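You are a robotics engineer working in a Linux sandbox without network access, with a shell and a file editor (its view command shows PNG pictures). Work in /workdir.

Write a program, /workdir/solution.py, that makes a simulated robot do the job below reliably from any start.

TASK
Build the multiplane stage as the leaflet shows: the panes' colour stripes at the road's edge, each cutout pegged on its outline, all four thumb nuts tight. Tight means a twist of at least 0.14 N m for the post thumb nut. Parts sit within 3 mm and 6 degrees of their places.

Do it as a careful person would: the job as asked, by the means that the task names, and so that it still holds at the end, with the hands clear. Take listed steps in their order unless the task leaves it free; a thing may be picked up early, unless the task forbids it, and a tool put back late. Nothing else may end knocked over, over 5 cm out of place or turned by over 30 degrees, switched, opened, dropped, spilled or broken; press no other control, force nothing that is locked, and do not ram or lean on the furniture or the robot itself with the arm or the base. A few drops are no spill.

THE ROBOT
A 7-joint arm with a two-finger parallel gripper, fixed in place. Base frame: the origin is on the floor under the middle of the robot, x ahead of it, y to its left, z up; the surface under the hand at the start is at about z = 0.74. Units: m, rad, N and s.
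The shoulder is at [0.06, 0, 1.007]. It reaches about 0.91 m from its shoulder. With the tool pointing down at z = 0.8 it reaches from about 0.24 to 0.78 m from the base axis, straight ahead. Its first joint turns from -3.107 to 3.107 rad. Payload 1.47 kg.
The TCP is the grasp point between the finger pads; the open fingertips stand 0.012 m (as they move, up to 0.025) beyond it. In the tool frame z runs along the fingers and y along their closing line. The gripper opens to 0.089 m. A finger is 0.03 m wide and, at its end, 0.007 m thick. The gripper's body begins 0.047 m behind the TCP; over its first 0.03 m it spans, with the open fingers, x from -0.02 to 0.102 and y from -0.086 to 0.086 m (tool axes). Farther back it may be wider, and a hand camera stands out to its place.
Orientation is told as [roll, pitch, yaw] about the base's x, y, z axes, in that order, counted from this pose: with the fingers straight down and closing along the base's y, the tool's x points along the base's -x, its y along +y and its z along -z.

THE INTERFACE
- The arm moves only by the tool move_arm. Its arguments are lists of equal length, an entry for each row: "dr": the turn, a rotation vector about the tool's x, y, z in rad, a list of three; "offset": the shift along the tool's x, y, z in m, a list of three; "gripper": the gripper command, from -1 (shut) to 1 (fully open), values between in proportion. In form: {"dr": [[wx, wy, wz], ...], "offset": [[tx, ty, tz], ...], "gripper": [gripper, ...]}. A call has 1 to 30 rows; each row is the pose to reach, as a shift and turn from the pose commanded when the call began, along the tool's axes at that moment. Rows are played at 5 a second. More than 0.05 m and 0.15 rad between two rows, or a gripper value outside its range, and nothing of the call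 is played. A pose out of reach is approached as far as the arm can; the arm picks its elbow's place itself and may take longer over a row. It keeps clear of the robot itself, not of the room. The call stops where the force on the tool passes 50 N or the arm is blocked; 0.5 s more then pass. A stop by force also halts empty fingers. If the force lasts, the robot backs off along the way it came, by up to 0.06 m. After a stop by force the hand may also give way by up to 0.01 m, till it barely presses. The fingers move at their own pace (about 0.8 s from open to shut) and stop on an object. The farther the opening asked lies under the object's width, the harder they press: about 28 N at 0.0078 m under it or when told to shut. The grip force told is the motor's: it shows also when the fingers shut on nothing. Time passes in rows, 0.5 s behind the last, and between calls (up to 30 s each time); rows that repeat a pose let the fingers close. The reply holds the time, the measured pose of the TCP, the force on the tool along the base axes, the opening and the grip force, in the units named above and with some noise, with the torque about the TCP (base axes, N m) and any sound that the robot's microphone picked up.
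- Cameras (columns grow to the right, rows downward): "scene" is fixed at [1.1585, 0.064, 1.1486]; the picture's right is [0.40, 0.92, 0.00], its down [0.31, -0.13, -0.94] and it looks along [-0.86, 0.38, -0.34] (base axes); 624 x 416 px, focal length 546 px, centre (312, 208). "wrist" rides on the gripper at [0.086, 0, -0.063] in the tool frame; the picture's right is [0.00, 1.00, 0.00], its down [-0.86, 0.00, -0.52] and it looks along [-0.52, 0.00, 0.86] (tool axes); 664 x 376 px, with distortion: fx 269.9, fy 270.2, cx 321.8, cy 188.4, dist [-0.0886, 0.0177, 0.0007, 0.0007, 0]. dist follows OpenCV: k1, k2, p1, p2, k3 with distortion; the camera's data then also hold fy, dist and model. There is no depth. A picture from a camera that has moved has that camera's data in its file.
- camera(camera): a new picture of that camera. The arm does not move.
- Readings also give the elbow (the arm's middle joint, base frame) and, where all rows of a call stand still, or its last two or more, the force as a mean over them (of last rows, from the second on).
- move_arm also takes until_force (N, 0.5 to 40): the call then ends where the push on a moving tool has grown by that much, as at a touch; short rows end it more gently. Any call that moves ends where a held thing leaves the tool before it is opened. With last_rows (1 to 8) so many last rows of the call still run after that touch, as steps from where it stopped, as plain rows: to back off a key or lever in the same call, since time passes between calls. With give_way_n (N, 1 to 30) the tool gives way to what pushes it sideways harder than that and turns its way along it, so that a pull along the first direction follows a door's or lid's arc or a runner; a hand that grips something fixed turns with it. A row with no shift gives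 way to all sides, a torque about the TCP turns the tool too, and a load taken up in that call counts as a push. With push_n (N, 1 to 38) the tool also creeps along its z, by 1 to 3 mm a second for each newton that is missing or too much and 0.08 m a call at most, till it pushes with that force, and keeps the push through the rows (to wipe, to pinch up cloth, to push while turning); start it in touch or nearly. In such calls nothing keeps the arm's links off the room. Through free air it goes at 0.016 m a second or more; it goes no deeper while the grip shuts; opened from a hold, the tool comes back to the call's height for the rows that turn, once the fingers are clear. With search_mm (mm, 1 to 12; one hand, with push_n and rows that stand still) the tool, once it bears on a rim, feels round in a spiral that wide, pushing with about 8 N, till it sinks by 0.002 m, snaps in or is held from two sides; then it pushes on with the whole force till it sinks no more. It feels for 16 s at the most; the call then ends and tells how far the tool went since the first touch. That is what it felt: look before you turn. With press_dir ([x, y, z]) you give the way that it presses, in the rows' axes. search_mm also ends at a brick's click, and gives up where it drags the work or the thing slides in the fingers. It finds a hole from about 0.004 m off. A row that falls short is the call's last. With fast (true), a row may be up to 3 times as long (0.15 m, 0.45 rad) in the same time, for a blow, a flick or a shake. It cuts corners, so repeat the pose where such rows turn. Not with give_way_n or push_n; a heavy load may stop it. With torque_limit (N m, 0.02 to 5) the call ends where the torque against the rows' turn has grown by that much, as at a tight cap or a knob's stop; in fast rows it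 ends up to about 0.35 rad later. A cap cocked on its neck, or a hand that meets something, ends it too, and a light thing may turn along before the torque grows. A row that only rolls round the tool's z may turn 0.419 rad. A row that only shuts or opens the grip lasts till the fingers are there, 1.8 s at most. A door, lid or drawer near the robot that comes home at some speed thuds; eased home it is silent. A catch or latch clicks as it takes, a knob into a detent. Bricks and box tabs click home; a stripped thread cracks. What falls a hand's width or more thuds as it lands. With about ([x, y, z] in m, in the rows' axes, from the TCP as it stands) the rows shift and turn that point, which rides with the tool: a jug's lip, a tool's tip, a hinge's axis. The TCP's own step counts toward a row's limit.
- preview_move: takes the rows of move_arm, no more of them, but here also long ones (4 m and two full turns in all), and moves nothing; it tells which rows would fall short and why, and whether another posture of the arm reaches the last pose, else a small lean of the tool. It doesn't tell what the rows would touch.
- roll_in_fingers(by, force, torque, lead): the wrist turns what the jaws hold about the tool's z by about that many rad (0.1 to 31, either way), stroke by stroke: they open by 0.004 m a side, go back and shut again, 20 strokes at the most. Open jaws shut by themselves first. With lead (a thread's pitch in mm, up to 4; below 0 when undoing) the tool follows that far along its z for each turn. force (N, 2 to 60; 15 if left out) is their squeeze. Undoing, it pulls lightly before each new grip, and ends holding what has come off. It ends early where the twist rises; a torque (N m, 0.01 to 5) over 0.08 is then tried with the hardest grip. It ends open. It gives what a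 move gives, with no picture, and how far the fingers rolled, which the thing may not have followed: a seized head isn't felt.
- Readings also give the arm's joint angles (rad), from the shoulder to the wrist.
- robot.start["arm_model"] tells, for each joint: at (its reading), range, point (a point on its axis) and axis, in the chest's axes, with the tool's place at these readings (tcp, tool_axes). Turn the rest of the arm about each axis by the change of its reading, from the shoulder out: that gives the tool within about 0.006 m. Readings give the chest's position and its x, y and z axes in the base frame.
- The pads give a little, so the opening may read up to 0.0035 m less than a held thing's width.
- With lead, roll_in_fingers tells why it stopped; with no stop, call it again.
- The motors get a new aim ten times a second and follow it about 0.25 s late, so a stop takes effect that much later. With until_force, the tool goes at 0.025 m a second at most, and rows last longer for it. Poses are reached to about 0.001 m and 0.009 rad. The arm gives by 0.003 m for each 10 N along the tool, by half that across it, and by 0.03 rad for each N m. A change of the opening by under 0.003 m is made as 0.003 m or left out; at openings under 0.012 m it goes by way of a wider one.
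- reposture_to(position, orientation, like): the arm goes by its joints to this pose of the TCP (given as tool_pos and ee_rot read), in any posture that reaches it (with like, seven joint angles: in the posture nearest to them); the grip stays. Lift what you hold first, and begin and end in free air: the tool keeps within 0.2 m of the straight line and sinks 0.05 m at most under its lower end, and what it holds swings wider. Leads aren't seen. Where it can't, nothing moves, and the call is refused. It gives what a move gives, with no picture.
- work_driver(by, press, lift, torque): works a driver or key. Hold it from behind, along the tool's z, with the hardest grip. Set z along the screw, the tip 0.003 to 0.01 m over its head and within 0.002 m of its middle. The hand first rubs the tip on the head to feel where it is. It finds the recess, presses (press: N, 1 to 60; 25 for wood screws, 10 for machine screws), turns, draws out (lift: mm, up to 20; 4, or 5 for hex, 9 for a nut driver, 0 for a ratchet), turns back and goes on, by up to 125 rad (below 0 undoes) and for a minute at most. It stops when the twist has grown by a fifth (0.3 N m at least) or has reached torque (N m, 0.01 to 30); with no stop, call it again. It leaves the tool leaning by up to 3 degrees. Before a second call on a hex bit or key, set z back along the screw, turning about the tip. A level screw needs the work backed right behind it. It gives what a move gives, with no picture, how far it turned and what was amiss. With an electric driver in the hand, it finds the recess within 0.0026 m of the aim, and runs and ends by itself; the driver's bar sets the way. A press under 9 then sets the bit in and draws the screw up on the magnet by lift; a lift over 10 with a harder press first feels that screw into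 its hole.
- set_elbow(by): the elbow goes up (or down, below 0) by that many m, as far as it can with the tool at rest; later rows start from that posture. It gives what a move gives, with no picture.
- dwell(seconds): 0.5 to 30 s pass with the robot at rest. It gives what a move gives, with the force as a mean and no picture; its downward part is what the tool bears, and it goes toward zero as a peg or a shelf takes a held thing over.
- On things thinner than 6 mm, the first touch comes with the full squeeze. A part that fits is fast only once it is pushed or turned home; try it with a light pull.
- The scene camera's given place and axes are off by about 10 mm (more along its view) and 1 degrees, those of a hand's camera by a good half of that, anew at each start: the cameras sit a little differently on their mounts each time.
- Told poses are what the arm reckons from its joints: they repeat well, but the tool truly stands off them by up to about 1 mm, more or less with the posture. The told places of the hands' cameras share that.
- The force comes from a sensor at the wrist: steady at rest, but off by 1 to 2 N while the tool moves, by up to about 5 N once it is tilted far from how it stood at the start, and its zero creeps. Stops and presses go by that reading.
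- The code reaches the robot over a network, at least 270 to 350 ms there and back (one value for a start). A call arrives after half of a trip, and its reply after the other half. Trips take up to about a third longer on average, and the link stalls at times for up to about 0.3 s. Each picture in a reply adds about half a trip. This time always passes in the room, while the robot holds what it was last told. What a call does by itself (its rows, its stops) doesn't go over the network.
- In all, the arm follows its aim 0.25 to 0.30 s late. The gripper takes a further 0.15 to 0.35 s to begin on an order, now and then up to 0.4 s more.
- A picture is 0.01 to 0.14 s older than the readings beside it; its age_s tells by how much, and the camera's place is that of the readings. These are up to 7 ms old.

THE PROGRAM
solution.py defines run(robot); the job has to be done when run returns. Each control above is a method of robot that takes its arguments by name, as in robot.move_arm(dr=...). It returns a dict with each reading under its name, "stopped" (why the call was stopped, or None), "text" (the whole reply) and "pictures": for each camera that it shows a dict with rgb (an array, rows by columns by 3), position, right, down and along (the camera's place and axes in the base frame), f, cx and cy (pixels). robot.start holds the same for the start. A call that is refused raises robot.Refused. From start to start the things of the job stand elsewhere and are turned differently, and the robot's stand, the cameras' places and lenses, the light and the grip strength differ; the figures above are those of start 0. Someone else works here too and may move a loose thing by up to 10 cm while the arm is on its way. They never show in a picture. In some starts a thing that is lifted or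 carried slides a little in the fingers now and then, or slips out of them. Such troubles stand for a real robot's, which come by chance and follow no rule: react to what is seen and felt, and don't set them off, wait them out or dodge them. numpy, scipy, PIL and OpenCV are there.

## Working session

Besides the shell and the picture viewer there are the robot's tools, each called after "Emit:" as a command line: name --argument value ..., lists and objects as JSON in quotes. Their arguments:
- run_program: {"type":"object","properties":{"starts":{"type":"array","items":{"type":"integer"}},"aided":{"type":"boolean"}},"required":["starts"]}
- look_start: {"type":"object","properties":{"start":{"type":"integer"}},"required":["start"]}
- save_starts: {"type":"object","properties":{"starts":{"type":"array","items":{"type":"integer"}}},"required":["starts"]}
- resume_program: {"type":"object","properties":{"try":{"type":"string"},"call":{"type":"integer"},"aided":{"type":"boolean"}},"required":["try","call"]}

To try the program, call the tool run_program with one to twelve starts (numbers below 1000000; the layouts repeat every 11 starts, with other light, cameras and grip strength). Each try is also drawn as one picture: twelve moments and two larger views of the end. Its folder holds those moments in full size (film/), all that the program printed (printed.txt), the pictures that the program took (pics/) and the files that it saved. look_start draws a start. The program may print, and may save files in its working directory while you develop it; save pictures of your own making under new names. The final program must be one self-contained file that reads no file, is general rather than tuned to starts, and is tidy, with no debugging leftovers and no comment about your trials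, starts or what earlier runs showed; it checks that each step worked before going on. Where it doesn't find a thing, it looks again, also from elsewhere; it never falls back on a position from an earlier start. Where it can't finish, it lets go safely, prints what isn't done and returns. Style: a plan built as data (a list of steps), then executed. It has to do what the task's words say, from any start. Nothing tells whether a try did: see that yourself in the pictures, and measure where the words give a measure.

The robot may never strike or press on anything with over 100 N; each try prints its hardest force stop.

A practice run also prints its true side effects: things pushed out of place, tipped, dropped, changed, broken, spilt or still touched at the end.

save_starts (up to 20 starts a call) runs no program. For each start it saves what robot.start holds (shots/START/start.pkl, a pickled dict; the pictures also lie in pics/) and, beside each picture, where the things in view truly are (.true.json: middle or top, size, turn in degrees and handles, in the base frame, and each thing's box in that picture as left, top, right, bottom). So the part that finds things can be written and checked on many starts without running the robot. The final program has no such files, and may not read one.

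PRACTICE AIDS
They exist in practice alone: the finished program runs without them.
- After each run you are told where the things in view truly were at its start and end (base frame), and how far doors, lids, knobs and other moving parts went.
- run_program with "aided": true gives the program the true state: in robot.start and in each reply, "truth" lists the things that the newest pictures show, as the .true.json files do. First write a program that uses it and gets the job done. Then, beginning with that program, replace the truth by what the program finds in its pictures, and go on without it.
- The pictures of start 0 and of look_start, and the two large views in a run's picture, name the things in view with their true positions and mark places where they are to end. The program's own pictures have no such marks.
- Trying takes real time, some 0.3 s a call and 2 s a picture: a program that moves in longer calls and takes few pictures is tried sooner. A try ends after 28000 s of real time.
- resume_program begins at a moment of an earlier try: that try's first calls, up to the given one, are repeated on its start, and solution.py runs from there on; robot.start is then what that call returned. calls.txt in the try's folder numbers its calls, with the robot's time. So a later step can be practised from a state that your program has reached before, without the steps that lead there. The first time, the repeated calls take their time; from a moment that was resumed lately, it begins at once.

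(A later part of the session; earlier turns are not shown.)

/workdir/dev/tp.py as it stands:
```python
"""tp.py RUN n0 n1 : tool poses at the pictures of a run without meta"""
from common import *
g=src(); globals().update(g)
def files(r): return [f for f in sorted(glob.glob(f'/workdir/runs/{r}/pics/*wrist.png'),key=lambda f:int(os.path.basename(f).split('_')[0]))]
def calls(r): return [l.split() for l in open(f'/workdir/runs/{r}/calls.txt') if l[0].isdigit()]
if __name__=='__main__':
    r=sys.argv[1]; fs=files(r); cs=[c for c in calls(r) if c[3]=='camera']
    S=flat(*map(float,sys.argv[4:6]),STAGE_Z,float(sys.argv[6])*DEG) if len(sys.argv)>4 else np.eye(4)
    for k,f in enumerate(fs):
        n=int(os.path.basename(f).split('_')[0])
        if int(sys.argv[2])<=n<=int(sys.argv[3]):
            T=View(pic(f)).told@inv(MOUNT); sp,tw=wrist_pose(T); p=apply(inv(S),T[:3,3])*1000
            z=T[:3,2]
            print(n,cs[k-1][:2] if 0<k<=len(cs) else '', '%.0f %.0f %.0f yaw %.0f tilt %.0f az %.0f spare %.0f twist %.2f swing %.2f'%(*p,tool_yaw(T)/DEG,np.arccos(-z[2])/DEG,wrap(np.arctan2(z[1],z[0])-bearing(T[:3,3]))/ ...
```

```bash
cd /workdir; cat src/70_build*
```

```text
# ---------------------------------------------------------------- building

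HOVER = 3 * MM
SNUG, TIGHT, TWIST = 0.12, 0.14, 0.22
PITCH, FREE_TURN, SWEEP, SWING, TWISTS = 1.0 * MM, 30.0, 0.031, 2.3, 14
ATTEMPTS, FETCHES = 10, 7
NO_GRIP = "the fingers missed the nut"


def guide_points(shape):
    """The holes or pegs by which a part finds its seat."""
    if shape.kind == "cutout":
        return np.c_[shape.pegs * MM, np.full(2, -shape.height)]
    xs, ys = {"pane": (POST_X, POST_Y), "riser": (0, POST_Y), "nut": (0, 0)}[shape.kind]
    return np.array([(x * MM, y * MM, -shape.height) for x in (-xs, xs) for y in (-ys, ys)])


def probes(shape):
    """Offsets from its seat at which to offer a part, till it goes in."""
    turns = [flat(0, 0, 0, turn * DEG) for turn in (7, -7, 14, -14, 22, -22) if shape.hides_pegs]
    return [np.eye(4)] * 2 + turns + [flat(*xy, 0) for xy in circle(0, 0, 1.4 * MM, count=6)[[0, 3, 1, 4, 2, 5]]]


def is_in_seat(shape, T, seat):
    """Whether a part at T sits in a seat; a nut may still be on its way down the thread."""
    error, folds = difference(T, seat), 0 if shape.hides_pegs else shape.folds
    if shape.kind == "nut":
        return np.hypot(*error[:2]) < 2.7 * MM and -2 * MM < error[2] < 9 * MM and tilt_of(T) < 0.2
    aligned = abs(wrap(folds * (yaw_of(T) - yaw_of(seat)))) <= folds * 5 * DEG
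    return aligned and np.linalg.norm(error[:3]) < 2.7 * MM and tilt_of(T) < 4 * DEG


def twist_reached(stop):
    """The twist at which the rolling of a nut ended, from the reason given."""
    figure = re.search(r"about ([\d.]+) N m", stop)
    return float(figure[1]) if figure else TWIST * ("rose to the torque" in stop)


class Builder(Scout):
    """Carries out the steps of the plan."""

    def __init__(self, robot):
        super().__init__(robot)
        self.remaining, self.grip, self.turned = list(PLAN), None, 0.0
        self.mishaps = (Trouble, robot.Refused, ValueError, IndexError)

    # ---- taking and letting go

    def reach_for(self, part, grip):
        """Brings the open fingers round a part, looking at it twice on the way in; returns the grip as it then is."""
        arm, name, views = self.arm, part.shape.name, []
        self.rise()
        arm.width = min(FULL_OPENING, grip.opening)
        self.travel(self.aloft(nudged(grip.tool, STANDOFF * grip.way_in + 0.05 * grip.lift), grip.lift))
        for standoff in (STANDOFF, 0.025):
            views.append(arm.look())
            self.refit(part, views)
            before, grip = grip.tool, grip_for(grip.way, part.T)
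            turn = np.linalg.norm(difference(grip.tool, before)[3:])
            if turn > 0.8 or Site(self.world, part, part.T, UNDER_WAY).taking(grip) == np.inf:
                raise Rethink(f"the {name} lies otherwise than it seemed")
            self.go(nudged(grip.tool, standoff * grip.way_in), step=0.025)
        if arm.slide(grip.tool[:3, 3] - arm.aim[:3, 3], 4, 4 * MM):
            short = (arm.T[:3, 3] - grip.tool[:3, 3]) @ grip.way_in
            log("approach stopped", short * 1000)
            self.go(nudged(arm.aim, (MM if short < 1.5 * MM else STANDOFF) * grip.way_in), step=0.02)
            if short >= 1.5 * MM:
                self.lose(part, "has something in the way of the fingers")
        return grip

    def take(self, part, grip):
        """Picks a part up and sees how it sits in the fingers."""
        arm = self.arm
        log("TAKE", part.shape.name, inv(self.world.stage) @ part.T, grip)
        self.world.failures.append((part.T[:3, 3], grip.way))
        grip = self.reach_for(part, grip)
        miss = inv(arm.T) @ grip.tool
        arm.set_opening(0)
        log("gripped", arm.opening, grip.width, difference(miss, np.eye(4)) * 1000)
        if not -4.5 * MM < arm.opening - grip.width < 3 * MM:
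            arm.set_opening(min(FULL_OPENING, max(grip.opening, arm.opening + 4 * MM)))
            self.go(nudged(arm.aim, STANDOFF * grip.way_in), step=0.02)
            self.lose(part, "was not gripped as meant")
        self.gripped = [nudged(miss @ hold, (0, -miss[1, 3], 0)) for hold in grip.holds]
        self.held, self.hold, self.grip = part, self.gripped[0], grip
        self.go(raised(arm.aim, 6 * MM), step=3 * MM)
        self.rise(grip.lift)
        self.refit_hold(arm.look(), askew=bool(grip.way.skew or grip.way.roll))

    def let_go(self):
        """Opens the fingers a little and draws them away upwards."""
        arm, part = self.arm, self.held
        part.T = arm.T @ self.hold
        arm.set_opening(min(FULL_OPENING, arm.opening + MM + RELEASE_GAP))
        self.held = None
        self.go(nudged(arm.aim, 0.02 * upward(arm.aim)), step=5 * MM)
        self.rise()

    def lower(self, by, force, step):
        """Lowers the load till it bears on something; tells whether it does."""
        arm = self.arm
        bottom = arm.aim[2, 3] - by
        while arm.aim[2, 3] > bottom + 0.5 * MM:
            before = arm.T[2, 3]
            stopped = arm.slide((0, 0, bottom - arm.aim[2, 3]), force, step)
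            log("lower", stopped, (arm.T[2, 3] - bottom) * 1000, np.array(arm.reading["ft_force"]), arm.reading["ft_torque"])
            self.check_load(stopped and "left the tool" in arm.reading["text"])
            if not stopped or before - arm.T[2, 3] < 0.5 * MM:
                return stopped
        return False

    def put_down(self, T, insist=False):
        """Sets the load down at a pose on the table. Unless it insists, it keeps hold where the load meets something too soon."""
        arm = self.arm
        log("PUT DOWN", inv(self.world.stage) @ T)
        self.travel(drawn_in(raised(T, 0.035) @ inv(self.hold), MM))
        self.refit_hold(arm.look())
        self.go(drawn_in(raised(T, 0.03) @ inv(self.hold), MM), step=0.01)
        self.lower(0.022, 3, 5 * MM) or self.lower(0.013, 2, 1.5 * MM)
        height = (arm.T @ self.hold)[2, 3] - T[2, 3]
        log("put down at", height * 1000)
        if insist or height < 7 * MM + self.held.shape.radius / 8:
            self.go(raised(arm.aim, 0.5 * MM))
            self.let_go()

    def put_back(self):
        """Sets the load down with the hand where it took it."""
        self.put_down(self.grip.tool @ self.hold, insist=True)

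    # ---- moving a part to where it can be taken better

    def outlook(self, part):
        """The step in which a part will be built in, and the world as it will be by then."""
        index = [step.part for step in self.remaining].index(part.shape.name)
        return self.remaining[index], self.world.after(self.remaining[:index])

    def fetch(self, part):
        """Moves a part to a place from which it can be taken to its seat, or turns it nearer to face up."""
        grip = choose_grip(self.world, part)[1]
        if not grip:
            return self.make_room(part)
        place = choose_rest(self.world, part, grip, grip.holds[0], *self.outlook(part))
        if place is None:
            self.world.failures.append((part.T[:3, 3], grip.way))
            raise Rethink(f"there's no place to set the {part.shape.name} down")
        self.take(part, grip)
        self.set_aside(place)

    def set_aside(self, place=None):
        """Sets the load down at the place, or at another, or else where it was; then sees how it has come to lie."""
        world, part = self.world, self.held
        for _ in range(3):
            if place is None or Site(world, part, place, UNDER_WAY).lowering(place @ inv(self.hold), self.grip.width, 0) == np.inf:
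                place = choose_rest(world, part, self.grip, self.hold, *self.outlook(part))
            if place is None:
                break
            with suppress(Rethink):
                self.put_down(place)
            if not self.held:
                return self.review(part)
            world.block(place, part.shape)
            place = None
        self.put_back()
        self.review(part)

    def review(self, part):
        """Sees how a part that was just let go has come to lie. A disc that was let go tipped and
        stands level has its pegs across the axis that it was tipped about."""
        shape, released = part.shape, resting(part.shape, part.T)
        fit = self.inspect(shape, landed(shape, released), part)
        if not fit:
            self.lose(part, "isn't where it was set down")
        part.T = self.world.settled(shape, fit.T)
        if shape.hides_pegs:
            stands_level = tilt_of(part.T) < 0.2 and abs(tilt_of(released) - DISC_TIP) < 0.1
            if stands_level:
                part.T = flat(*part.T[:3, 3], yaw_of(released) + np.pi / 2)
            part.pegs_known = stands_level or 0.2 < tilt_of(part.T) < FALLEN

    def make_room(self, part):
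        """Moves away the nearest of the loose things that hem a part in."""
        near, part.needs_room = cKDTree(part.points), True
        gaps = {other: near.query(other.points)[0].min() for other in self.world.loose if other is not part and other.shape.kind != "pane"}
        for other in sorted(gaps, key=gaps.get):
            if gaps[other] < NEIGHBOURHOOD and choose_grip(self.world, other)[1]:
                return self.fetch(other)
        self.lose(part, "can't be gripped where it lies")

    def clear_the_way(self):
        """Fetches the parts for later steps that lie on others, or that the growing stage would keep the hand from."""
        world = self.world
        for part, limit in itertools.product(world.loose, (EASY, 2 * EASY, 2 * EASY, 2 * EASY)):
            step, later = self.outlook(part)
            if step is not self.remaining[0] and part.shape.kind != "pane":
                hemmed_in = np.linalg.norm(part.T[:2, 3] - world.stage[:2, 3]) < 0.2 and not choose_grip(later, part, step, limit=limit)[1]
                if (hemmed_in or world.is_perched(part)) and choose_grip(world, part)[1]:
                    self.fetch(part)

    # ---- seating

    def support(self, step, view):
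        """The stage's frame as the step's part finds it: a cutout goes by the pane that it stands on."""
        self.follow_stage(view)
        if SHAPES[step.part].kind != "cutout":
            return self.world.stage
        pane = [part for part in self.world.built if part.shape.kind == "pane"][-1]
        over = [part for part in self.world.built if part.seat[2, 3] > pane.seat[2, 3]]
        fit = fit_edges(pane.shape.edges, pane.T, [self.masked(view, over)], (MM, MM, 0.3 * MM, 0.002, 0.002, 0.01), (4, 3, 2, 2))
        log("pane", fit.score, difference(fit.T, pane.T) * 1000)
        return raised(fit.T, -pane.seat[2, 3])

    def insert(self, step):
        """Lowers the load into its seat, feeling round for it if need be; returns the seat."""
        arm, part, world = self.arm, self.held, self.world
        shape, entry, width = part.shape, entry_of(step), arm.opening
        site = Site(world, part, world.stage @ seat_of(step), UNDER_WAY)
        cost, yaw = site.seating(self.hold, width, entry)
        if cost == np.inf:
            raise Rethink(f"the {shape.name} can't be seated as it is held")
        seat = seat_of(step) @ flat(0, 0, 0, yaw)
        log("INSERT", step, cost)
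        self.travel(raised(world.stage @ seat, entry + 0.012) @ inv(self.hold))
        for probe in probes(shape):
            view = arm.look()
            self.refit_hold(view)
            goal = self.support(step, view) @ seat @ probe
            if Site(world, part, goal, UNDER_WAY).lowering(goal @ inv(self.hold), width, entry) == np.inf:
                log("probe skipped")
                continue
            hover = raised(goal, entry + HOVER) @ inv(self.hold)
            self.go(hover, step=0.01)
            arm.settle(hover, apply(self.hold, guide_points(shape)), 0.5 * MM if shape.kind == "nut" else 0.7 * MM)
            if self.press_home(shape, goal, entry):
                return seat
            self.go(raised(hover, 3 * MM), step=0.01)
        raise Trouble(f"the {shape.name} would not go into its seat")

    def press_home(self, shape, goal, entry):
        """Lowers the load from just over its entry; tells whether it got down to the goal."""
        def height():
            return (self.arm.T @ self.hold)[2, 3] - goal[2, 3]

        if shape.kind == "nut":
            self.lower(HOVER + 7 * MM, 2, MM)
            log("nut at", height() * 1000)
            return self.start_thread()
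        self.lower(HOVER + 7 * MM, 1.5 if shape.kind == "pane" else 2, MM)
        log("entered", (height() - entry) * 1000)
        if height() > entry - 2.5 * MM:
            return False
        if height() > 7 * MM:
            self.lower(height() - 4 * MM, 5, 4 * MM)
        if height() > -0.5 * MM:
            self.lower(height() + 2.5 * MM, 4, 1.5 * MM)
        log("home", difference(self.arm.T @ self.hold, goal) * 1000)
        return height() < 2.2 * MM

    # ---- screwing

    def start_thread(self):
        """Gives the nut in the fingers a first turn on its post; tells whether a light pull then finds it fast."""
        arm = self.arm
        self.turned = arm.roll_to(SWING, PITCH, torque_limit=SNUG)
        top = arm.aim[2, 3] + 5 * MM
        fast = all(arm.slide((0, 0, top - arm.aim[2, 3]), 3, MM) for _ in range(2))
        log("pulled", self.turned, fast, (arm.T[2, 3] - top) * 1000 + 5, np.array(arm.reading["ft_force"]))
        return fast

    def regrip(self, tips, angle):
        """Takes a nut on its post anew, with the last joint at the angle; tells whether the fingers have it."""
        arm, width = self.arm, 2 * NUT_RADIUS * MM
        arm.set_opening(width + 8 * MM)
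        self.go(raised(arm.aim, 7 * MM))
        arm.roll_to(angle)
        tool = tips @ flat(0, 0, -tip_reach(width), yaw_of(inv(tips) @ arm.T))
        self.go(raised(tool, 7 * MM), raised(tool, 2 * MM), tool, step=0.01)
        arm.set_opening(0)
        state("shut", arm, tips)  # dev
        return abs(arm.opening - width) < 4 * MM

    def twist(self, tips, angle, by):
        """Takes a nut anew and rolls it on by so much; returns why that ended early, if it did."""
        arm = self.arm
        if not self.regrip(tips, angle):
            return NO_GRIP
        reply = arm.adopt(arm.robot.roll_in_fingers(by=by, force=15, torque=TWIST, lead=PITCH / MM))
        arm.width = arm.opening
        state("tightened %.1f of %.1f" % (reply["fingers rolled"], by), arm, tips)  # dev
        return reply["stopped"] or ""

    def screw_down(self, nut, seat, axes):
        """Runs a nut down its post with long strokes and then tightens it. The fingers sweep all round, so
        their tips stay over what stands near the post. Where that leaves them little of the nut, only a
        short twist with a deep grip counts, while that thing is in the gap between the fingers."""
        arm = self.arm
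        around = self.world.obstacles(seat[:3, 3], nut)
        distance = np.linalg.norm(around[:, :2] - seat[:2, 3], axis=1)
        neighbour = around[np.argmax(np.where((distance > 8 * MM) & (distance < SWEEP), around[:, 2] - 0.05 * distance, 0))]
        floor, deepest = neighbour[2] + SWEEP * np.sin(tilt_of(axes)), seat[2, 3] - 7 * MM

        def tips(clearance):
            return pose((*seat[:2, 3], max(floor + clearance, deepest)), axes)

        log("SCREW", (nut.T[2, 3] - seat[2, 3]) * 1000, (floor - seat[2, 3]) * 1000, tilt_of(axes) / DEG, tilt_of(arm.aim) / DEG)
        while self.turned < FREE_TURN and self.regrip(tips(2.6 * MM), -SWING):
            self.turned += arm.roll_to(SWING, PITCH, torque_limit=SNUG)
            state("rolled %.1f" % self.turned, arm, tips(2.6 * MM))  # dev
            if arm.reading["stopped"]:
                break
        for _ in range(TWISTS):
            stop = self.twist(tips(1.4 * MM), -1.0, 3)
            if stop and neighbour[2] > deepest:
                x, y, _ = (neighbour - seat[:3, 3]) @ arm.T[:3, :3]
                stop = self.twist(tips(-np.inf), (arm.roll + np.arctan2(y, x) - 0.1 + SWING) % np.pi - SWING, 0.4)
            if twist_reached(stop) >= 1.2 * TIGHT:
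                return
            if stop == NO_GRIP:
                break
        arm.set_opening(2 * NUT_RADIUS * MM + 8 * MM)
        self.lose(nut, "doesn't get tight")

    def check_seat(self, part, seat):
        """Draws the hand away, and counts the part as built in if it is seen in its seat."""
        world, shape = self.world, part.shape
        self.rise()
        view = self.masked(self.arm.look(), [other for other in world.built if other.seat[2, 3] >= seat[2, 3] - MM])
        fit = sighting(shape, world.stage @ seat, [view], (1.5 * MM, 1.5 * MM, 0.7 * MM, 0.01, 0.01, 0.04), (5, 4, 3, 2, 2))
        log("seated?", shape.name, fit.merit, fit.score, difference(inv(world.stage) @ fit.T, seat) * 1000)
        if fit.merit < DOUBTFUL and fit.score < CLEAR or not is_in_seat(shape, fit.T, world.stage @ seat):
            self.lose(part, "isn't seen in its seat")
        self.build_in(part, fit.T, seat)

    def build_in(self, part, T, seat):
        seen = inv(self.world.stage) @ T
        part.seat = flat(*seen[:2, 3], seat[2, 3], yaw_of(seen))
        self.world.move_stage(self.world.stage)

    def finish(self, part, step):
        """Ends a step whose part was found in its seat: a nut there is never lifted, only tightened."""
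        world = self.world
        log("FINISH", step)
        if part.shape.kind != "nut":
            return self.build_in(part, part.T, seat_of(step))
        grip = choose_grip(world, part, step)[1]
        if not grip:
            raise Trouble("the thumb nut on its post can't be reached")
        self.rise()
        self.arm.width = grip.width + 0.012
        self.travel(raised(grip.tool, 0.03))
        self.follow_stage(self.arm.look())
        seat = world.stage @ seat_of(step)
        self.go(nudged(grip.tool, (*(seat[:2, 3] - part.T[:2, 3]), 0.01)), step=0.01)
        self.screw_down(part, seat, grip.tool[:3, :3])
        self.check_seat(part, seat_of(step))

    def bring(self, part, grip, step):
        """Takes a part to its seat and leaves it there; a nut is tightened."""
        arm = self.arm
        self.take(part, grip)
        seat = self.insert(step)
        if part.shape.kind == "nut":
            part.T, self.held = arm.T @ self.hold, None
            self.screw_down(part, self.world.stage @ seat, (self.world.stage @ seat @ inv(self.grip.holds[0]))[:3, :3])
        else:
            self.let_go()
        self.check_seat(part, seat)

    # ---- steps

    def install(self, step):
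        """Brings a part to its seat, by way of better places and postures if need be."""
        world = self.world
        for fetched in range(FETCHES):
            parts = [part for part in world.loose if part.shape.name == step.part]
            if not parts:
                raise Trouble(f"no {step.part} was found")
            for part in parts:
                if is_in_seat(part.shape, part.T, world.stage @ seat_of(step)):
                    return self.finish(part, step)
            parts = [part for part in parts if world.is_perched(part)] or parts
            (cost, grip), part = min(((choose_grip(world, part, step, limit=12), part) for part in parts), key=lambda choice: choice[0][0])
            log("STEP", step, cost)
            if grip and part.pegs_known and (cost < EASY or fetched or not choose_grip(world, part, limit=cost - 4)[1]):
                return self.bring(part, grip, step)
            self.fetch(part)
        raise Trouble(f"the {step.part} can't be taken to its seat")

    def carry_out(self, step):
        """Does a step. After any trouble it frees the hand, takes stock and tries again."""
        trouble, self.turned = None, 0.0
        for _ in range(ATTEMPTS):
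            try:
                if self.held:
                    self.set_aside()
                if trouble and not isinstance(trouble, Rethink):
                    self.rise()
                    self.arm.width = FULL_OPENING
                    self.survey()
                if trouble or len(self.remaining) == len(PLAN):
                    self.clear_the_way()
                self.install(step)
                return self.remaining.pop(0)
            except self.mishaps as new:
                trouble = new
                print(f"At the {step.part}: {trouble}.")
                log("TROUBLE", new)
        raise trouble

    def withdraw(self):
        """Sets down what is still held and takes the hand clear."""
        try:
            if self.held:
                self.put_back()
            self.rise()
            self.arm.width = FULL_OPENING
            self.go(drawn_in(raised(self.arm.aim, 0.06)))
        except self.mishaps as trouble:
            print(f"The hand could not be taken clear: {trouble}.")


def run(robot):
    builder = Builder(robot)
    dev_start(builder)  # dev
    try:
        builder.first_survey()
        for step in PLAN:
            builder.carry_out(step)
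        print("The stage is built and its four nuts are tight.")
    except builder.mishaps as trouble:
        print(f"Stopped, because {trouble}. Not done: {', '.join(step.part for step in builder.remaining)}.")
    builder.withdraw()
    dev_end(builder)  # dev
```

```bash
cd /workdir; cat src/30_arm*; cat dev/nm.py dev/ed.py dev/wl.py dev/e6.py dev/t_col2.py
```

```text
# ---------------------------------------------------------------- the arm

FINGERS_DOWN = np.diag([-1.0, 1.0, -1.0])
MOUNT = pose((0.086, 0, -0.063), [[0, -0.8558, -0.5173], [1, 0, 0], [0, -0.5173, 0.8558]])
SHOULDER = np.array([0.06, 0.0, 1.007])
UPPER_ARM, FOREARM, FOREARM_DROOP, WRIST_OFFSET, HAND_LENGTH = 0.2976, 0.3511, 12.8 * DEG, 0.076, 0.2467
FULL_OPENING, FINGER_WIDTH = 0.089, 0.030
# A finger's thickness between two distances from its tip, and the corners of the gripper's parts, in mm.
FINGER_PROFILE = np.array([(7, 0, 5), (10, 5, 10), (14, 10, 24), (18, 24, 36), (22, 36, 45), (28, 45, 52),
                           (40, 52, 59), (53, 59, 110)]) * MM
BODY_BOXES = np.array([((-22, -53, -80), (22, 53, -46)), ((-32, -53, -100), (32, 53, -62)),
                       ((-58, -20, -125), (0, 20, -80)), ((-42, -53, -290), (42, 53, -100)),
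                       ((66, -20, -100), (112, 20, -50)), ((30, -8, -145), (95, 8, -75))]) * MM
FELL_SHORT = "the arm fell short"


class Trouble(Exception):
    """A step did not come off."""


class Rethink(Trouble):
    """A step has to be planned anew, though nothing has been touched."""


def tool_axes(yaw, lean=0.0, roll=0.0):
    """Fingers down at this yaw, leaning towards the camera's side, and rolled towards one finger."""
    return Rotation.from_euler("yxz", (lean, roll, yaw)).as_matrix() @ FINGERS_DOWN


def tool_yaw(T):
    return yaw_of(T[:3, :3] @ FINGERS_DOWN)


def bearing(point):
    return np.arctan2(point[1] - SHOULDER[1], point[0] - SHOULDER[0])


def tip_reach(opening):
    """How far the fingertips stand beyond the TCP."""
    return np.sqrt(0.056 ** 2 - ((opening - 0.017) / 2) ** 2) - 0.03085


def wrist_pose(T):
    """The reach to spare for a tool pose, and about where the last joint then stands."""
    flange = T[:3, 3] - HAND_LENGTH * T[:3, 2] - SHOULDER
    outward = unit(flange - (flange @ T[:3, 2]) * T[:3, 2])
    spare = UPPER_ARM + FOREARM - np.linalg.norm(flange - WRIST_OFFSET * outward)
    return spare, np.arctan2(-outward @ T[:3, 1], outward @ T[:3, 0])


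def wrist_swing(T):
    """About how far the forearm has to roll for a tool pose, with the elbow up."""
    flange = T[:3, 3] - HAND_LENGTH * T[:3, 2] - SHOULDER
    wrist = flange - WRIST_OFFSET * unit(flange - (flange @ T[:3, 2]) * T[:3, 2])
    span, ahead = np.linalg.norm(wrist), unit(wrist * (1, 1, 0))
    pitch = (np.arcsin(wrist[2] / span) - FOREARM_DROOP
             - np.arccos(np.clip((span ** 2 + FOREARM ** 2 - UPPER_ARM ** 2) / (2 * span * FOREARM), -1, 1)))
    return abs(np.arctan2(T[:3, 2] @ np.cross(UP, ahead), T[:3, 2] @ (np.sin(pitch) * ahead - np.cos(pitch) * UP)))


def can_reach(T, spare=0.004, twist=2.5):
    left, angle = wrist_pose(T)
    return left >= spare and abs(angle) <= twist


def drawn_in(T, spare=0.006):
    """The pose, shifted towards the robot as far as is needed to reach it."""
    for _ in range(4):
        missing = spare - wrist_pose(T)[0]
        if missing > 0:
            towards = unit((T[:3, 3] - HAND_LENGTH * T[:3, 2] - SHOULDER) * (1, 1, 0))
            T = nudged(T, -missing * towards)
    return T


def unwound_yaw(T):
    """The tool's yaw, counted so that it changes evenly within the range of the last joint."""
    middle = bearing(T[:3, 3] - HAND_LENGTH * T[:3, 2]) - np.pi
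    return middle + wrap(tool_yaw(T) - middle)


def finger_boxes(opening):
    """The fingers as boxes in the tool's frame."""
    thickness, start, end = FINGER_PROFILE.T
    tip, inner, half = tip_reach(opening), np.full(len(start), opening / 2), np.full(len(start), FINGER_WIDTH / 2)
    outer = np.minimum(inner + thickness, 0.087)
    return np.vstack([np.stack([np.c_[-half, low, tip - end], np.c_[half, high, tip - start]], 1)
                      for low, high in ((inner, outer), (-outer, -inner))])


def hand_boxes(opening):
    return np.vstack([finger_boxes(opening), BODY_BOXES])


def upward(T):
    """The way up within the plane of the pads."""
    return unit(UP - T[2, 1] * T[:3, 1])


def lowest(T, boxes):
    """The height of the lowest corner of boxes that ride with the pose."""
    return T[2, 3] + (boxes * T[2, :3]).min(1).sum(1).min()


def overlook(point, yaw, lean, distance):
    """A tool pose whose camera sees the point from this far, clear of the fingers."""
    for yaw, lean in [(yaw, lean)] + [(bearing(point) - np.pi, more * DEG) for more in (20, 30, 40, 50)]:
        axes = tool_axes(yaw, lean)
        T = pose(point - axes @ apply(MOUNT, distance * unit((0, -0.17, 1))), axes)
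        if can_reach(T, spare=-0.03):
            break
    return drawn_in(T)


def between(A, B, pivot=(0, 0, 0), step=0.04, turn=0.13):
    """Tool poses from A to B. The pivot, a point that rides with the tool, goes straight."""
    yaw_a, yaw_b = unwound_yaw(A), unwound_yaw(B)
    lean_a, lean_b = (flat(0, 0, 0, -yaw)[:3, :3] @ T[:3, :3] for yaw, T in ((yaw_a, A), (yaw_b, B)))
    tilt, start, end = rotvec(lean_a.T @ lean_b), apply(A, pivot), apply(B, pivot)
    angle = np.hypot(yaw_b - yaw_a, np.linalg.norm(tilt))
    count = int(max(1, np.ceil((np.linalg.norm(end - start) + angle * np.linalg.norm(pivot)) / step),
                    np.ceil(angle / turn)))
    poses = []
    for share in np.arange(1, count) / count:
        axes = flat(0, 0, 0, yaw_a + share * (yaw_b - yaw_a))[:3, :3] @ lean_a @ pose(turn=share * tilt)[:3, :3]
        poses.append(pose(start + share * (end - start) - axes @ pivot, axes))
    return poses + [B]


class Arm:
    """Moves by poses in the base frame, and keeps track of the pose last commanded."""

    def __init__(self, robot):
        self.robot, self.reading = robot, robot.start
        self.eye, self.gain, self.bias = np.eye(4), 1.0, np.zeros(6)
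        self.width, self.mount_readings = FULL_OPENING, []
        self.first_view = self.look()
        self.aim = self.T

    @property
    def told(self):
        return pose(self.reading["tool_pos"], Rotation.from_euler("xyz", self.reading["ee_rot"]).as_matrix() @ FINGERS_DOWN)

    @property
    def T(self):
        return nudged(self.told, self.bias[:3], self.bias[3:])

    @property
    def opening(self):
        return self.reading["opening"]

    @property
    def roll(self):
        return self.reading["joint angles"][6]

    def told_mount(self, view):
        """The camera's told pose on the tool. Its offset from the usual place turns with the hand, and so
        shows apart from the readings' own offset, which is level and stays put."""
        tool = view.told @ inv(MOUNT)
        self.mount_readings.append(np.c_[tool[:3, :3], np.eye(3), tool[:3, 3] - self.told[:3, 3]])
        rows = np.vstack(self.mount_readings[:40] + [np.c_[np.diag([0.1, 0.1, 0.1, 0.25, 0.25, 2]), np.zeros(6)]])
        return nudged(MOUNT, np.linalg.lstsq(rows[:, :6], rows[:, 6], rcond=None)[0][:3])

    def view_of(self, picture):
        view = View(picture, self.eye)
        view.image, view.tool = view.image * self.gain, view.told @ inv(self.told_mount(view))
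        self.bias = difference(view.tool, self.told)
        return view.hidden_by(view.tool, np.vstack([finger_boxes(self.opening + MM), BODY_BOXES[:1]]))

    def look(self):
        return self.view_of(self.robot.camera(camera="wrist")["pictures"]["wrist"])

    def adopt(self, reply):
        """Takes over the reply of a call that moved the tool by itself."""
        self.reading = reply
        self.aim = self.T
        return reply

    def play(self, poses, **options):
        """One call that plays the poses as rows."""
        rows = [inv(self.aim) @ T for T in poses]
        grip = float(np.clip(2 * self.width / FULL_OPENING - 1, -1, 1))
        self.reading = self.robot.move_arm(dr=[rotvec(row).tolist() for row in rows],
                                           offset=[row[:3, 3].tolist() for row in rows],
                                           gripper=[grip] * len(rows), **options)
        start, self.aim = self.aim, poses[-1]
        way = self.aim[:3, 3] - start[:3, 3]
        if self.reading["stopped"]:
            self.aim = nudged(start, unit(way) * (unit(way) @ (self.T[:3, 3] - start[:3, 3])))
        error = difference(self.T, self.aim)
        if np.linalg.norm(error[:3]) > 4 * MM or np.linalg.norm(error[3:]) > 0.025:
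            log("off aim", error * 1000, self.reading["text"][-420:-120])
            self.aim = self.T
            return self.reading["stopped"] or (FELL_SHORT if "out of reach" in self.reading["text"] else None)
        if not options and np.linalg.norm(way) > 0.03:
            self.aim = nudged(self.aim, 0.2 * error[:3], 0.2 * error[3:])
        return self.reading["stopped"]

    def follow(self, poses, **options):
        """Goes through closely spaced poses; returns why it was stopped, or None."""
        while poses:
            poses = between(self.aim, poses[0], step=0.049, turn=0.148) + poses[1:]
            stop = self.play(poses[:24], **options)
            if stop:
                return stop
            poses = poses[24:]
        return None

    def roll_to(self, angle, lead=0.0, **options):
        """Rolls the hand till its last joint stands at about the angle, going ahead by the lead for
        each turn; returns how far it rolled."""
        start, joint = self.T, self.roll
        turns = np.linspace(0, angle - joint, int(abs(angle - joint) / 0.4) + 2)[1:]
        self.play([self.aim @ flat(0, 0, lead * turn / (2 * np.pi), turn) for turn in turns], **options)
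        return self.roll - joint + wrap(yaw_of(inv(start) @ self.T) - self.roll + joint)

    def straighten(self):
        """Brings the elbow back over the line to the hand if it has drifted aside. The hand has to be in free air."""
        q, T = self.reading["joint angles"], self.T
        heading = bearing(T[:3, 3] - HAND_LENGTH * T[:3, 2])
        if max(abs(q[0] - heading), abs(q[2])) > 0.7:
            like = [float(angle) for angle in (heading, q[1] * np.cos(q[2]), 0, q[3], 0, q[5], wrist_pose(T)[1])]
            self.move(drawn_in(raised(self.aim, 0.03)))
            try:
                self.adopt(self.robot.reposture_to(position=self.reading["tool_pos"], orientation=self.reading["ee_rot"], like=like))
            except self.robot.Refused:
                self.adopt(self.robot.set_elbow(by=0.2))
            log("straightened", q, self.reading["joint angles"], self.reading["stopped"])

    def move(self, *goals, pivot=(0, 0, 0), step=0.04, **options):
        """Goes through the goals in straight lines, drawing in what lies out of reach between them."""
        poses = [self.aim]
        for goal in goals:
            leg = between(poses[-1], goal, pivot, step)
            for T in [drawn_in(T, 0.002) for T in leg[:-1]] + [goal]:
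                poses += between(poses[-1], T, step=0.049, turn=0.148)
        return self.follow(poses[1:], **options)

    def slide(self, shift, force, step):
        """Shifts the tool slowly; tells whether it met something on the way."""
        count = int(np.ceil(np.linalg.norm(shift) / step))
        poses = [nudged(self.aim, np.asarray(shift) * k / count) for k in range(1, count + 1)]
        return self.follow(poses, until_force=force) is not None

    def set_opening(self, width):
        self.width = width
        self.follow([self.aim] * 2)

    def wait(self):
        self.reading = self.robot.dwell(seconds=0.5)

    def settle(self, goal, points, tolerance):
        """Brings the points, which ride with the tool, sideways onto their places for the goal pose.
        The joints stick over short ways, so each correction is run up to from above."""
        for _ in range(4):
            error = np.linalg.norm((apply(self.T, points) - apply(goal, points))[:, :2], axis=1).max()
            if error < tolerance and abs(self.T[2, 3] - goal[2, 3]) < 1.5 * MM:
                break
            miss, offset = difference(goal, self.T), difference(self.aim, self.T)
            aim = nudged(self.aim, miss[:3] - 0.4 * offset[:3], miss[3:] - 0.4 * offset[3:])
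            self.move(nudged(aim, (0, 0, 3 * MM), (0, 0, 0.012)), aim)
"""views of a run without meta: calibrated from its first pictures"""
from common import *
g=src(); globals().update(g)
g['log']=lambda *a:None
class Run:
    def __init__(s,r,stage):
        s.r=r; s.eye=np.eye(4); s.gain=1
        s.ns=[int(os.path.basename(f).split('_')[0]) for f in glob.glob(f'/workdir/runs/{r}/pics/*wrist.png')]; s.ns.sort()
        T=flat(stage[0],stage[1],STAGE_Z,stage[2]*DEG)
        vs=[s.view(n) for n in s.ns[2:13]]
        f=fit_edges(SHAPES['base'].edges,T,vs[:4],(0.02,0.02,3*MM,0.001,0.001,0.1),(16,16,12,12,8,6,4,3,2,2,2),eye_sigma=[6*MM]*3+[0.012]*3)
        f=fit_edges(SHAPES['base'].edges,f.T,vs,(0.02,0.02,3*MM,0.001,0.001,0.1),(4,3,2,2,2),eye_sigma=[6*MM]*3+[0.012]*3)
        s.stage,s.score=f.T,f.score
        chart=Chart(vs[4:],s.stage@flat(0,-0.065,MAT_Z-STAGE_Z),(0.66,0.27)); s.gain=float(sum(PALETTE['mat'][0])/np.median(chart.colours[chart.shown],axis=0).sum())
    def view(s,n,opening=.089):
        v=View(pic(f'/workdir/runs/{s.r}/pics/{int(n):03d}_wrist.png'),s.eye); v.image=v.image*np.float32(s.gain); v.tool=v.told@inv(MOUNT)
        return v.hidden_by(v.tool,np.vstack([finger_boxes(opening+MM),BODY_BOXES[:1]]))
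def fmt(d): return '[%5.1f %5.1f %5.1f | %5.1f %5.1f %5.1f]'%(*(d[:3]*1000),*(d[3:]/DEG))
import glob
def sub(f,a,b):
    f=glob.glob(f'/workdir/src/{f}*')[0]; t=open(f).read(); assert t.count(a)==1,(f,a,t.count(a)); open(f,'w').write(t.replace(a,b))
def cut(f,a,z,b):
    """replace from a up to (not including) z"""
    f=glob.glob(f'/workdir/src/{f}*')[0]; t=open(f).read(); assert t.count(a)==1,(f,a,t.count(a)); i=t.index(a); j=t.index(z,i+1) if z else len(t); open(f,'w').write(t[:i]+b+t[j:])
from nm import *
exec(open('/workdir/dev/devlog.py').read().split('def log')[0],g); _fmt=g['_fmt']
def world(L):
    S,parts,ground,mat,bare=pickle.load(open('/workdir/tmp/worlds.pkl','rb'))[L]; w=World(S); w.parts=[Part(SHAPES[n],T) for n,T in parts]; w.ground,w.mat,w.bare=ground,cKDTree(mat),cKDTree(bare); return w
def far(w): return [p for p in w.parts if p.shape.kind=='riser' and np.linalg.norm((p.T[:3,3]-SHOULDER)[:2])>.745]
from wl import *
for L in (10,7,5):
    w=world(L); p=max(far(w),key=lambda p:np.linalg.norm((p.T[:3,3]-SHOULDER)[:2])); w.parts=[q for q in w.parts if q is p or q.shape.kind!='riser']
    site=Site(w,p,p.T); res={}
    for c,way in ways_to_grip(p.shape,True):
        gr=grip_for(way,p.T)
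        if site.strain(gr.tool)==np.inf: continue
        t=c+site.taking(gr); k=(round(way.skew/DEG),round(way.roll/DEG))
        if t<res.get(k,(np.inf,))[0]: res[k]=(t,gr)
    print('L',L,p.shape.name,_fmt(inv(w.stage)@p.T))
    for k,(t,gr) in sorted(res.items(),key=lambda x:x[1][0])[:9]: print('   %.1f'%t,_fmt(gr))
from nm import *
out=pickle.load(open('../tmp/col.pkl','rb'))
M=np.array([m for _,m,_ in out]); N=M/M.sum(1,keepdims=True)*334; print('mat',N.mean(0),N.std(0),N.min(0),N.max(0), M.sum(1).min(),M.sum(1).max())
ref=N.mean(0)
def gain(m,k): return (334/m.sum())*(ref/(m/m.sum()*334))**k
for name in sorted({r[0] for _,_,rec in out for r in rec}):
    line='%-13s'%name
    for k in (0,.6,1):
        ms=np.array([np.mean(np.concatenate([likeness(rgb[cs==c]*gain(m,k),c) for c in set(cs)])) for _,m,rec in out for n,s,rgb,cs in rec if n==name and s>.45 and len(rgb)>3])
        line+=' | n%3d min %.2f p5 %.2f med %.2f'%(len(ms),ms.min(),np.percentile(ms,5),np.median(ms))
    print(line)
for c in ('black','brown','wood'):
    for k in (0,1):
        X=np.array([np.median(rgb[cs==c],0)*gain(m,k) for _,m,rec in out for n,s,rgb,cs in rec if s>.45 and n.endswith('riser') and (cs==c).sum()>3])
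        L=np.log(X+20); b=L.mean(1); H=L-b[:,None]
        print(c,k,np.median(X,0).round(),'bright',np.exp(np.percentile(b,[0,5,50,95,100])).round()-20,'r-b',np.percentile(H[:,0]-H[:,2],[0,5,50,95,100]).round(2),'g',np.percentile(H[:,1],[0,50,100]).round(3))
```

```bash
cd /workdir/dev; export OMP_NUM_THREADS=1; sed -i 's/^from wl import \*/from wl import *\nfrom wl import _fmt/' e6.py; timeout 200 python e6.py
```

```text
L 10 low riser <392.2 -120.5 4.2 y25.4 t10.6>
   8.4 g0,0/0 f0 l40 d13 sk-45
   9.4 g0,0/0 f0 l30 d16 sk-45 ro10
   9.9 g0,-36/0 f1 l40 d13 sk45
   10.0 g0,0/0 f1 l-30 d16 sk-45 ro-10
   10.0 g0,0/0 f0 l40 d16 sk-30 ro10
   10.2 g0,-12/0 f1 l30 d16 sk45 ro-10
   10.2 g0,0/0 f1 l-40 d16 sk-30 ro-10
   10.6 g0,-12/0 f0 l-30 d16 sk45 ro10
   10.7 g0,0/0 f0 l20 d16 sk-30 ro20
L 7 tall riser <450.9 -159.0 11.2 y19.0 t0.0>
   6.6 g0,0/0 f0 l30 d13 sk-45
   7.0 g0,0/0 f0 l40 d13 sk-30
   7.3 g0,0/0 f0 l0 d16 ro20
   7.3 g0,0/0 f1 l0 d16 ro-20
   7.7 g0,0/0 f0 l20 d16 sk-30 ro10
   8.1 g0,0/0 f0 l30 d16 sk-15 ro10
   8.1 g0,0/0 f1 l0 d16 sk15 ro-20
   8.1 g0,0/0 f0 l0 d16 sk15 ro20
   8.1 g0,0/0 f1 l-20 d16 sk-30 ro-10
L 5 low riser <452.9 -125.1 -0.7 y29.4 t0.0>
   11.0 g0,0/0 f1 l40 d16 sk45 ro-10
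   11.3 g0,0/0 f0 l40 d16 sk-45 ro10
   11.5 g0,24/0 f1 l60 d16 sk45
   12.9 g0,0/0 f1 l30 d13 sk30 ro-20
   13.2 g0,0/0 f0 l-30 d13 sk30 ro20
   13.3 g0,0/0 f1 l30 d13 sk45 ro-20
   13.3 g0,0/0 f0 l30 d13 sk-45 ro20
   13.3 g0,12/0 f0 l30 d13 sk-30 ro20
   13.6 g0,12/0 f1 l-30 d13 sk-30 ro-20
```

```bash
cd /workdir/dev; export OMP_NUM_THREADS=1; timeout 100 python t_col2.py; cat rv.py; ls ../runs | tail -5; ls ../runs/028* | head -30
```

```text
mat [ 99.3066 125.7942 108.8993] [3.7045 1.3452 3.3658] [ 92.518  123.0114 102.074 ] [108.7595 129.3786 116.9608] 275.4699 433.0235
blue pane     | n 62 min 0.56 p5 0.62 med 0.80 | n 62 min 0.53 p5 0.64 med 0.81 | n 62 min 0.51 p5 0.66 med 0.81
cat           | n 62 min 0.54 p5 0.64 med 0.85 | n 62 min 0.37 p5 0.64 med 0.87 | n 62 min 0.22 p5 0.53 med 0.86
cloud         | n 62 min 0.71 p5 0.76 med 0.93 | n 62 min 0.54 p5 0.68 med 0.95 | n 62 min 0.33 p5 0.50 med 0.91
green pane    | n 62 min 0.55 p5 0.58 med 0.69 | n 62 min 0.62 p5 0.64 med 0.71 | n 62 min 0.56 p5 0.66 med 0.71
house         | n 62 min 0.49 p5 0.53 med 0.62 | n 62 min 0.52 p5 0.54 med 0.62 | n 62 min 0.48 p5 0.55 med 0.62
low riser     | n124 min 0.10 p5 0.35 med 0.61 | n124 min 0.17 p5 0.45 med 0.64 | n124 min 0.25 p5 0.46 med 0.64
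medium riser  | n124 min 0.15 p5 0.50 med 0.68 | n124 min 0.23 p5 0.54 med 0.70 | n124 min 0.30 p5 0.54 med 0.70
purple pane   | n 62 min 0.56 p5 0.61 med 0.70 | n 62 min 0.60 p5 0.64 med 0.73 | n 62 min 0.61 p5 0.63 med 0.73
ramp          | n 62 min 0.53 p5 0.68 med 0.92 | n 62 min 0.45 p5 0.66 med 0.92 | n 62 min 0.40 p5 0.65 med 0.92
sun           | n 62 min 0.37 p5 0.48 med 0.77 | n 62 min 0.31 p5 0.58 med 0.77 | n 62 min 0.23 p5 0.54 med 0.78
tall riser    | n124 min 0.18 p5 0.43 med 0.68 | n124 min 0.16 p5 0.39 med 0.69 | n124 min 0.11 p5 0.34 med 0.70
thumb nut     | n248 min 0.39 p5 0.46 med 0.64 | n248 min 0.39 p5 0.46 med 0.64 | n248 min 0.36 p5 0.47 med 0.64
tree          | n 62 min 0.57 p5 0.72 med 0.87 | n 62 min 0.62 p5 0.71 med 0.91 | n 62 min 0.60 p5 0.67 med 0.92
black 0 [79. 78. 76.] bright [ 45.  50.  78. 105. 131.] r-b [-0.08 -0.04  0.04  0.15  0.27] g [-0.027 -0.005  0.02 ]
black 1 [80. 77. 76.] bright [ 45.  50.  78. 105. 131.] r-b [-0.1  -0.01  0.04  0.11  0.19] g [-0.029 -0.006  0.029]
brown 0 [144. 108.  82.] bright [ 86.  96. 109. 124. 152.] r-b [0.24 0.35 0.47 0.62 0.8 ] g [-0.053 -0.015  0.033]
brown 1 [145. 108.  82.] bright [ 86.  96. 109. 124. 152.] r-b [0.25 0.36 0.48 0.59 0.72] g [-0.046 -0.013  0.038]
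wood 0 [220. 186. 137.] bright [148. 157. 179. 202. 253.] r-b [0.03 0.26 0.43 0.53 0.59] g [0.01  0.036 0.092]
wood 1 [221. 186. 138.] bright [148. 157. 179. 202. 254.] r-b [-0.02  0.24  0.44  0.5   0.56] g [0.011 0.032 0.104]
"""rv.py [full|tcp] RUN:N... raw pictures by file number"""
from common import *
g=src(); globals().update(g)
def view(r,n): return View(pic(f'/workdir/runs/{r}/pics/{int(n):03d}_wrist.png'))
if __name__=='__main__':
    ims=[]; mode='full'
    for x in sys.argv[1:]:
        if x in('full','tcp','big'): mode=x; continue
        if ':' in x: r,x=x.split(':')
        v=view(r,x); im=np.clip(v.image,0,255).astype(np.uint8)[...,::-1].copy()
        if mode=='tcp':
            c=v.project(apply(v.told@inv(MOUNT),[(0,0,.028)]))[0].astype(int); im=cv2.resize(cv2.copyMakeBorder(im,100,100,100,100,0)[c[1]+100-85:c[1]+100+62,c[0]+100-74:c[0]+100+73],None,fx=3,fy=3,interpolation=cv2.INTER_CUBIC)
        if mode=='big': im=cv2.resize(im,None,fx=2,fy=2,interpolation=cv2.INTER_CUBIC)
        cv2.putText(im,x,(3,14),0,.5,(0,255,255),1); ims.append(im)
    per=1328//ims[0].shape[1]; ims+=[ims[0]*0]*(-len(ims)%min(per,len(ims)))
    cv2.imwrite('/workdir/tmp/a.png',np.vstack([np.hstack(ims[i:i+per]) for i in range(0,len(ims),per)]))
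028_start1007
028_start1008
028_start1009
028_start1010
028_start1011
../runs/028_start1000:
calls.txt
film
film.png
pics
printed.txt
solution.py

../runs/028_start1001:
calls.txt
film
film.png
pics
printed.txt
solution.py

../runs/028_start1002:
calls.txt
film
film.png
pics
printed.txt
solution.py

../runs/028_start1003:
calls.txt
film
film.png
pics
printed.txt
```

```bash
cd /workdir/dev; export OMP_NUM_THREADS=1; cat ../runs/028_start1000/printed.txt; ls ../runs/028_start1000/pics | grep wrist.png | tr '\n' ' ' | sed 's/_wrist.png//g'; python tp.py 028_start1000 500 640 .35 .52 0 | head -50
```

```text
At the low riser: the low riser slipped out of the fingers.
At the low riser: the arm fell short.
At the low riser: the arm fell short.
At the low riser: the arm fell short.
At the low riser: the arm fell short.
At the low riser: the low riser lies otherwise than it seemed.
At the low riser: the low riser isn't where it was.
At the low riser: the arm fell short.
At the low riser: the arm fell short.
At the low riser: the arm fell short.
Stopped, because the arm fell short. Not done: low riser, purple pane, ramp, cat, thumb nut, thumb nut, thumb nut, thumb nut.
The hand could not be taken clear: the arm fell short.
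000 001 005 007 010 013 019 022 025 028 032 034 037 039 043 048 052 058 063 066 074 076 083 087 100 105 109 113 115 122 125 138 142 147 152 154 160 164 176 179 182 187 189 196 199 211 215 219 223 225 231 235 244 246 249 255 258 269 271 273 280 283 294 298 300 306 309 321 325 329 332 335 341 344 350 355 366 371 373 379 383 393 395 397 403 407 417 419 421 427 430 439 441 443 449 452 462 464 466 472 475 484 487 489 495 498 506 508 510 517 520 529 532 534 543 545 547 549 551 553 555 559 562 565 578 580 583 585 587 589 594 596 598 601 608 612 616 618 621 623 626 628 630 632 634 637 642 645 648 657 662 665 670 673 676 679 506 ['461', '929.4'] -37 -3 142 yaw -90 tilt 1 az -165 spare 127 twist -0.46 swing 0.00
508 ['463', '936.6'] 224 -102 142 yaw -90 tilt 0 az -60 spare 46 twist -0.89 swing 0.00
510 ['465', '940.1'] 224 -103 60 yaw -90 tilt 0 az -62 spare 60 twist -0.89 swing 0.00
517 ['471', '949.9'] 224 -102 148 yaw -90 tilt 0 az -39 spare 44 twist -0.89 swing 0.00
520 ['474', '954.3'] 75 47 130 yaw -90 tilt 0 az 102 spare 37 twist -0.57 swing 0.00
529 ['483', '970.3'] 74 47 143 yaw -90 tilt 0 az 178 spare 34 twist -0.57 swing 0.00
532 ['485', '996.6'] 382 -144 140 yaw -110 tilt 30 az 40 spare 33 twist -0.83 swing 0.49
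534 ['487', '1000.2'] 383 -145 57 yaw -110 tilt 30 az 41 spare 39 twist -0.88 swing 0.58
543 ['496', '1016.5'] -1 -22 212 yaw -90 tilt 20 az 30 spare 183 twist -0.56 swing 0.28
545 ['498', '1019.4'] -270 -21 213 yaw -90 tilt 20 az 2 spare 265 twist -0.04 swing 0.03
547 ['500', '1021.8'] -280 -171 213 yaw -90 tilt 20 az 2 spare 391 twist -0.03 swing 0.02
549 ['502', '1025.3'] -51 -172 212 yaw -90 tilt 20 az 34 spare 317 twist -0.65 swing 0.34
551 ['504', '1028.2'] 169 -172 210 yaw -90 tilt 20 az 53 spare 160 twist -0.97 swing 0.38
553 ['506', '1031.4'] 345 -148 210 yaw -149 tilt 20 az 0 spare 43 twist -0.00 swing 0.00
555 ['508', '1034.7'] 273 -34 211 yaw -90 tilt 20 az 50 spare 5 twist -0.90 swing 0.29
559 ['511', '1071.6'] -313 -298 139 yaw 34 tilt 13 az -60 spare 470 twist -1.96 swing 0.25
562 ['514', '1074.7'] -313 -298 139 yaw 34 tilt 13 az -61 spare 470 twist -1.95 swing 0.25
565 ['517', '1077.7'] -313 -298 139 yaw 34 tilt 13 az -61 spare 470 twist -1.95 swing 0.25
578 ['528', '1240.1'] -315 -318 146 yaw -0 tilt 40 az 82 spare 449 twist -1.79 swing 0.50
580 ['530', '1269.2'] -295 -315 146 yaw -0 tilt 40 az 89 spare 433 twist -1.86 swing 0.47
583 ['532', '1274.0'] 1 -24 211 yaw -90 tilt 20 az 30 spare 184 twist -0.57 swing 0.29
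585 ['534', '1277.0'] -270 -23 211 yaw -90 tilt 20 az 2 spare 267 twist -0.04 swing 0.02
587 ['536', '1279.6'] -279 -171 211 yaw -90 tilt 20 az 1 spare 392 twist -0.03 swing 0.02
589 ['538', '1282.4'] -50 -172 212 yaw -90 tilt 20 az 34 spare 316 twist -0.65 swing 0.34
594 ['543', '1290.0'] 170 -172 211 yaw -90 tilt 20 az 53 spare 158 twist -0.97 swing 0.38
596 ['545', '1293.4'] 346 -146 210 yaw -149 tilt 20 az 1 spare 44 twist -0.01 swing 0.01
598 ['547', '1296.7'] 273 -33 211 yaw -90 tilt 20 az 49 spare 5 twist -0.90 swing 0.29
601 ['550', '1332.7'] -278 -313 118 yaw 22 tilt 15 az -65 spare 494 twist -1.85 swing 0.29
608 ['556', '1343.8'] -257 -286 117 yaw -98 tilt 15 az -179 spare 389 twist 0.00 swing 0.00
612 ['560', '1351.4'] -245 -318 117 yaw 142 tilt 15 az 65 spare 496 twist 1.84 swing 0.30
616 ['564', '1364.9'] 8 52 131 yaw -147 tilt 15 az 151 spare 7 twist 0.50 swing 0.12
618 ['566', '1368.4'] -13 59 147 yaw -87 tilt 15 az -151 spare 5 twist -0.50 swing 0.11
621 ['569', '1373.2'] -15 69 132 yaw -27 tilt 15 az -92 spare 56 twist -1.49 swing 0.27
623 ['571', '1383.3'] -12 51 192 yaw 3 tilt 15 az -61 spare 90 twist -2.03 swing 0.28
626 ['574', '1389.6'] -17 5 180 yaw -117 tilt 20 az -0 spare 191 twist 0.00 swing 0.00
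628 ['576', '1394.8'] 18 36 191 yaw 123 tilt 15 az 61 spare 90 twist 2.03 swing 0.27
630 ['578', '1405.5'] 379 -53 199 yaw -145 tilt 30 az -0 spare 9 twist -0.00 swing 0.00
632 ['580', '1408.9'] 366 -240 211 yaw -130 tilt 20 az 27 spare 56 twist -0.50 swing 0.21
634 ['582', '1412.8'] 97 -239 211 yaw -130 tilt 20 az 14 spare 283 twist -0.26 swing 0.17
637 ['584', '1416.4'] 67 -21 212 yaw -130 tilt 20 az -4 spare 160 twist 0.09 swing 0.05
```

```bash
cd /workdir/dev; export OMP_NUM_THREADS=1; python rv.py full 028_start1000:532 534 553 630; sed -n '487,497p' ../runs/028_start1000/calls.txt | cut -c1-260
```

```text
487 1000.2 s camera
488 1002.4 s move_arm
489 1004.7 s move_arm
490 1006.8 s move_arm
491 1008.3 s move_arm
492 1009.7 s move_arm
493 1011.1 s dwell
494 1012.8 s move_arm
495 1016.0 s move_arm
496 1016.5 s camera
497 1019.0 s move_arm
```

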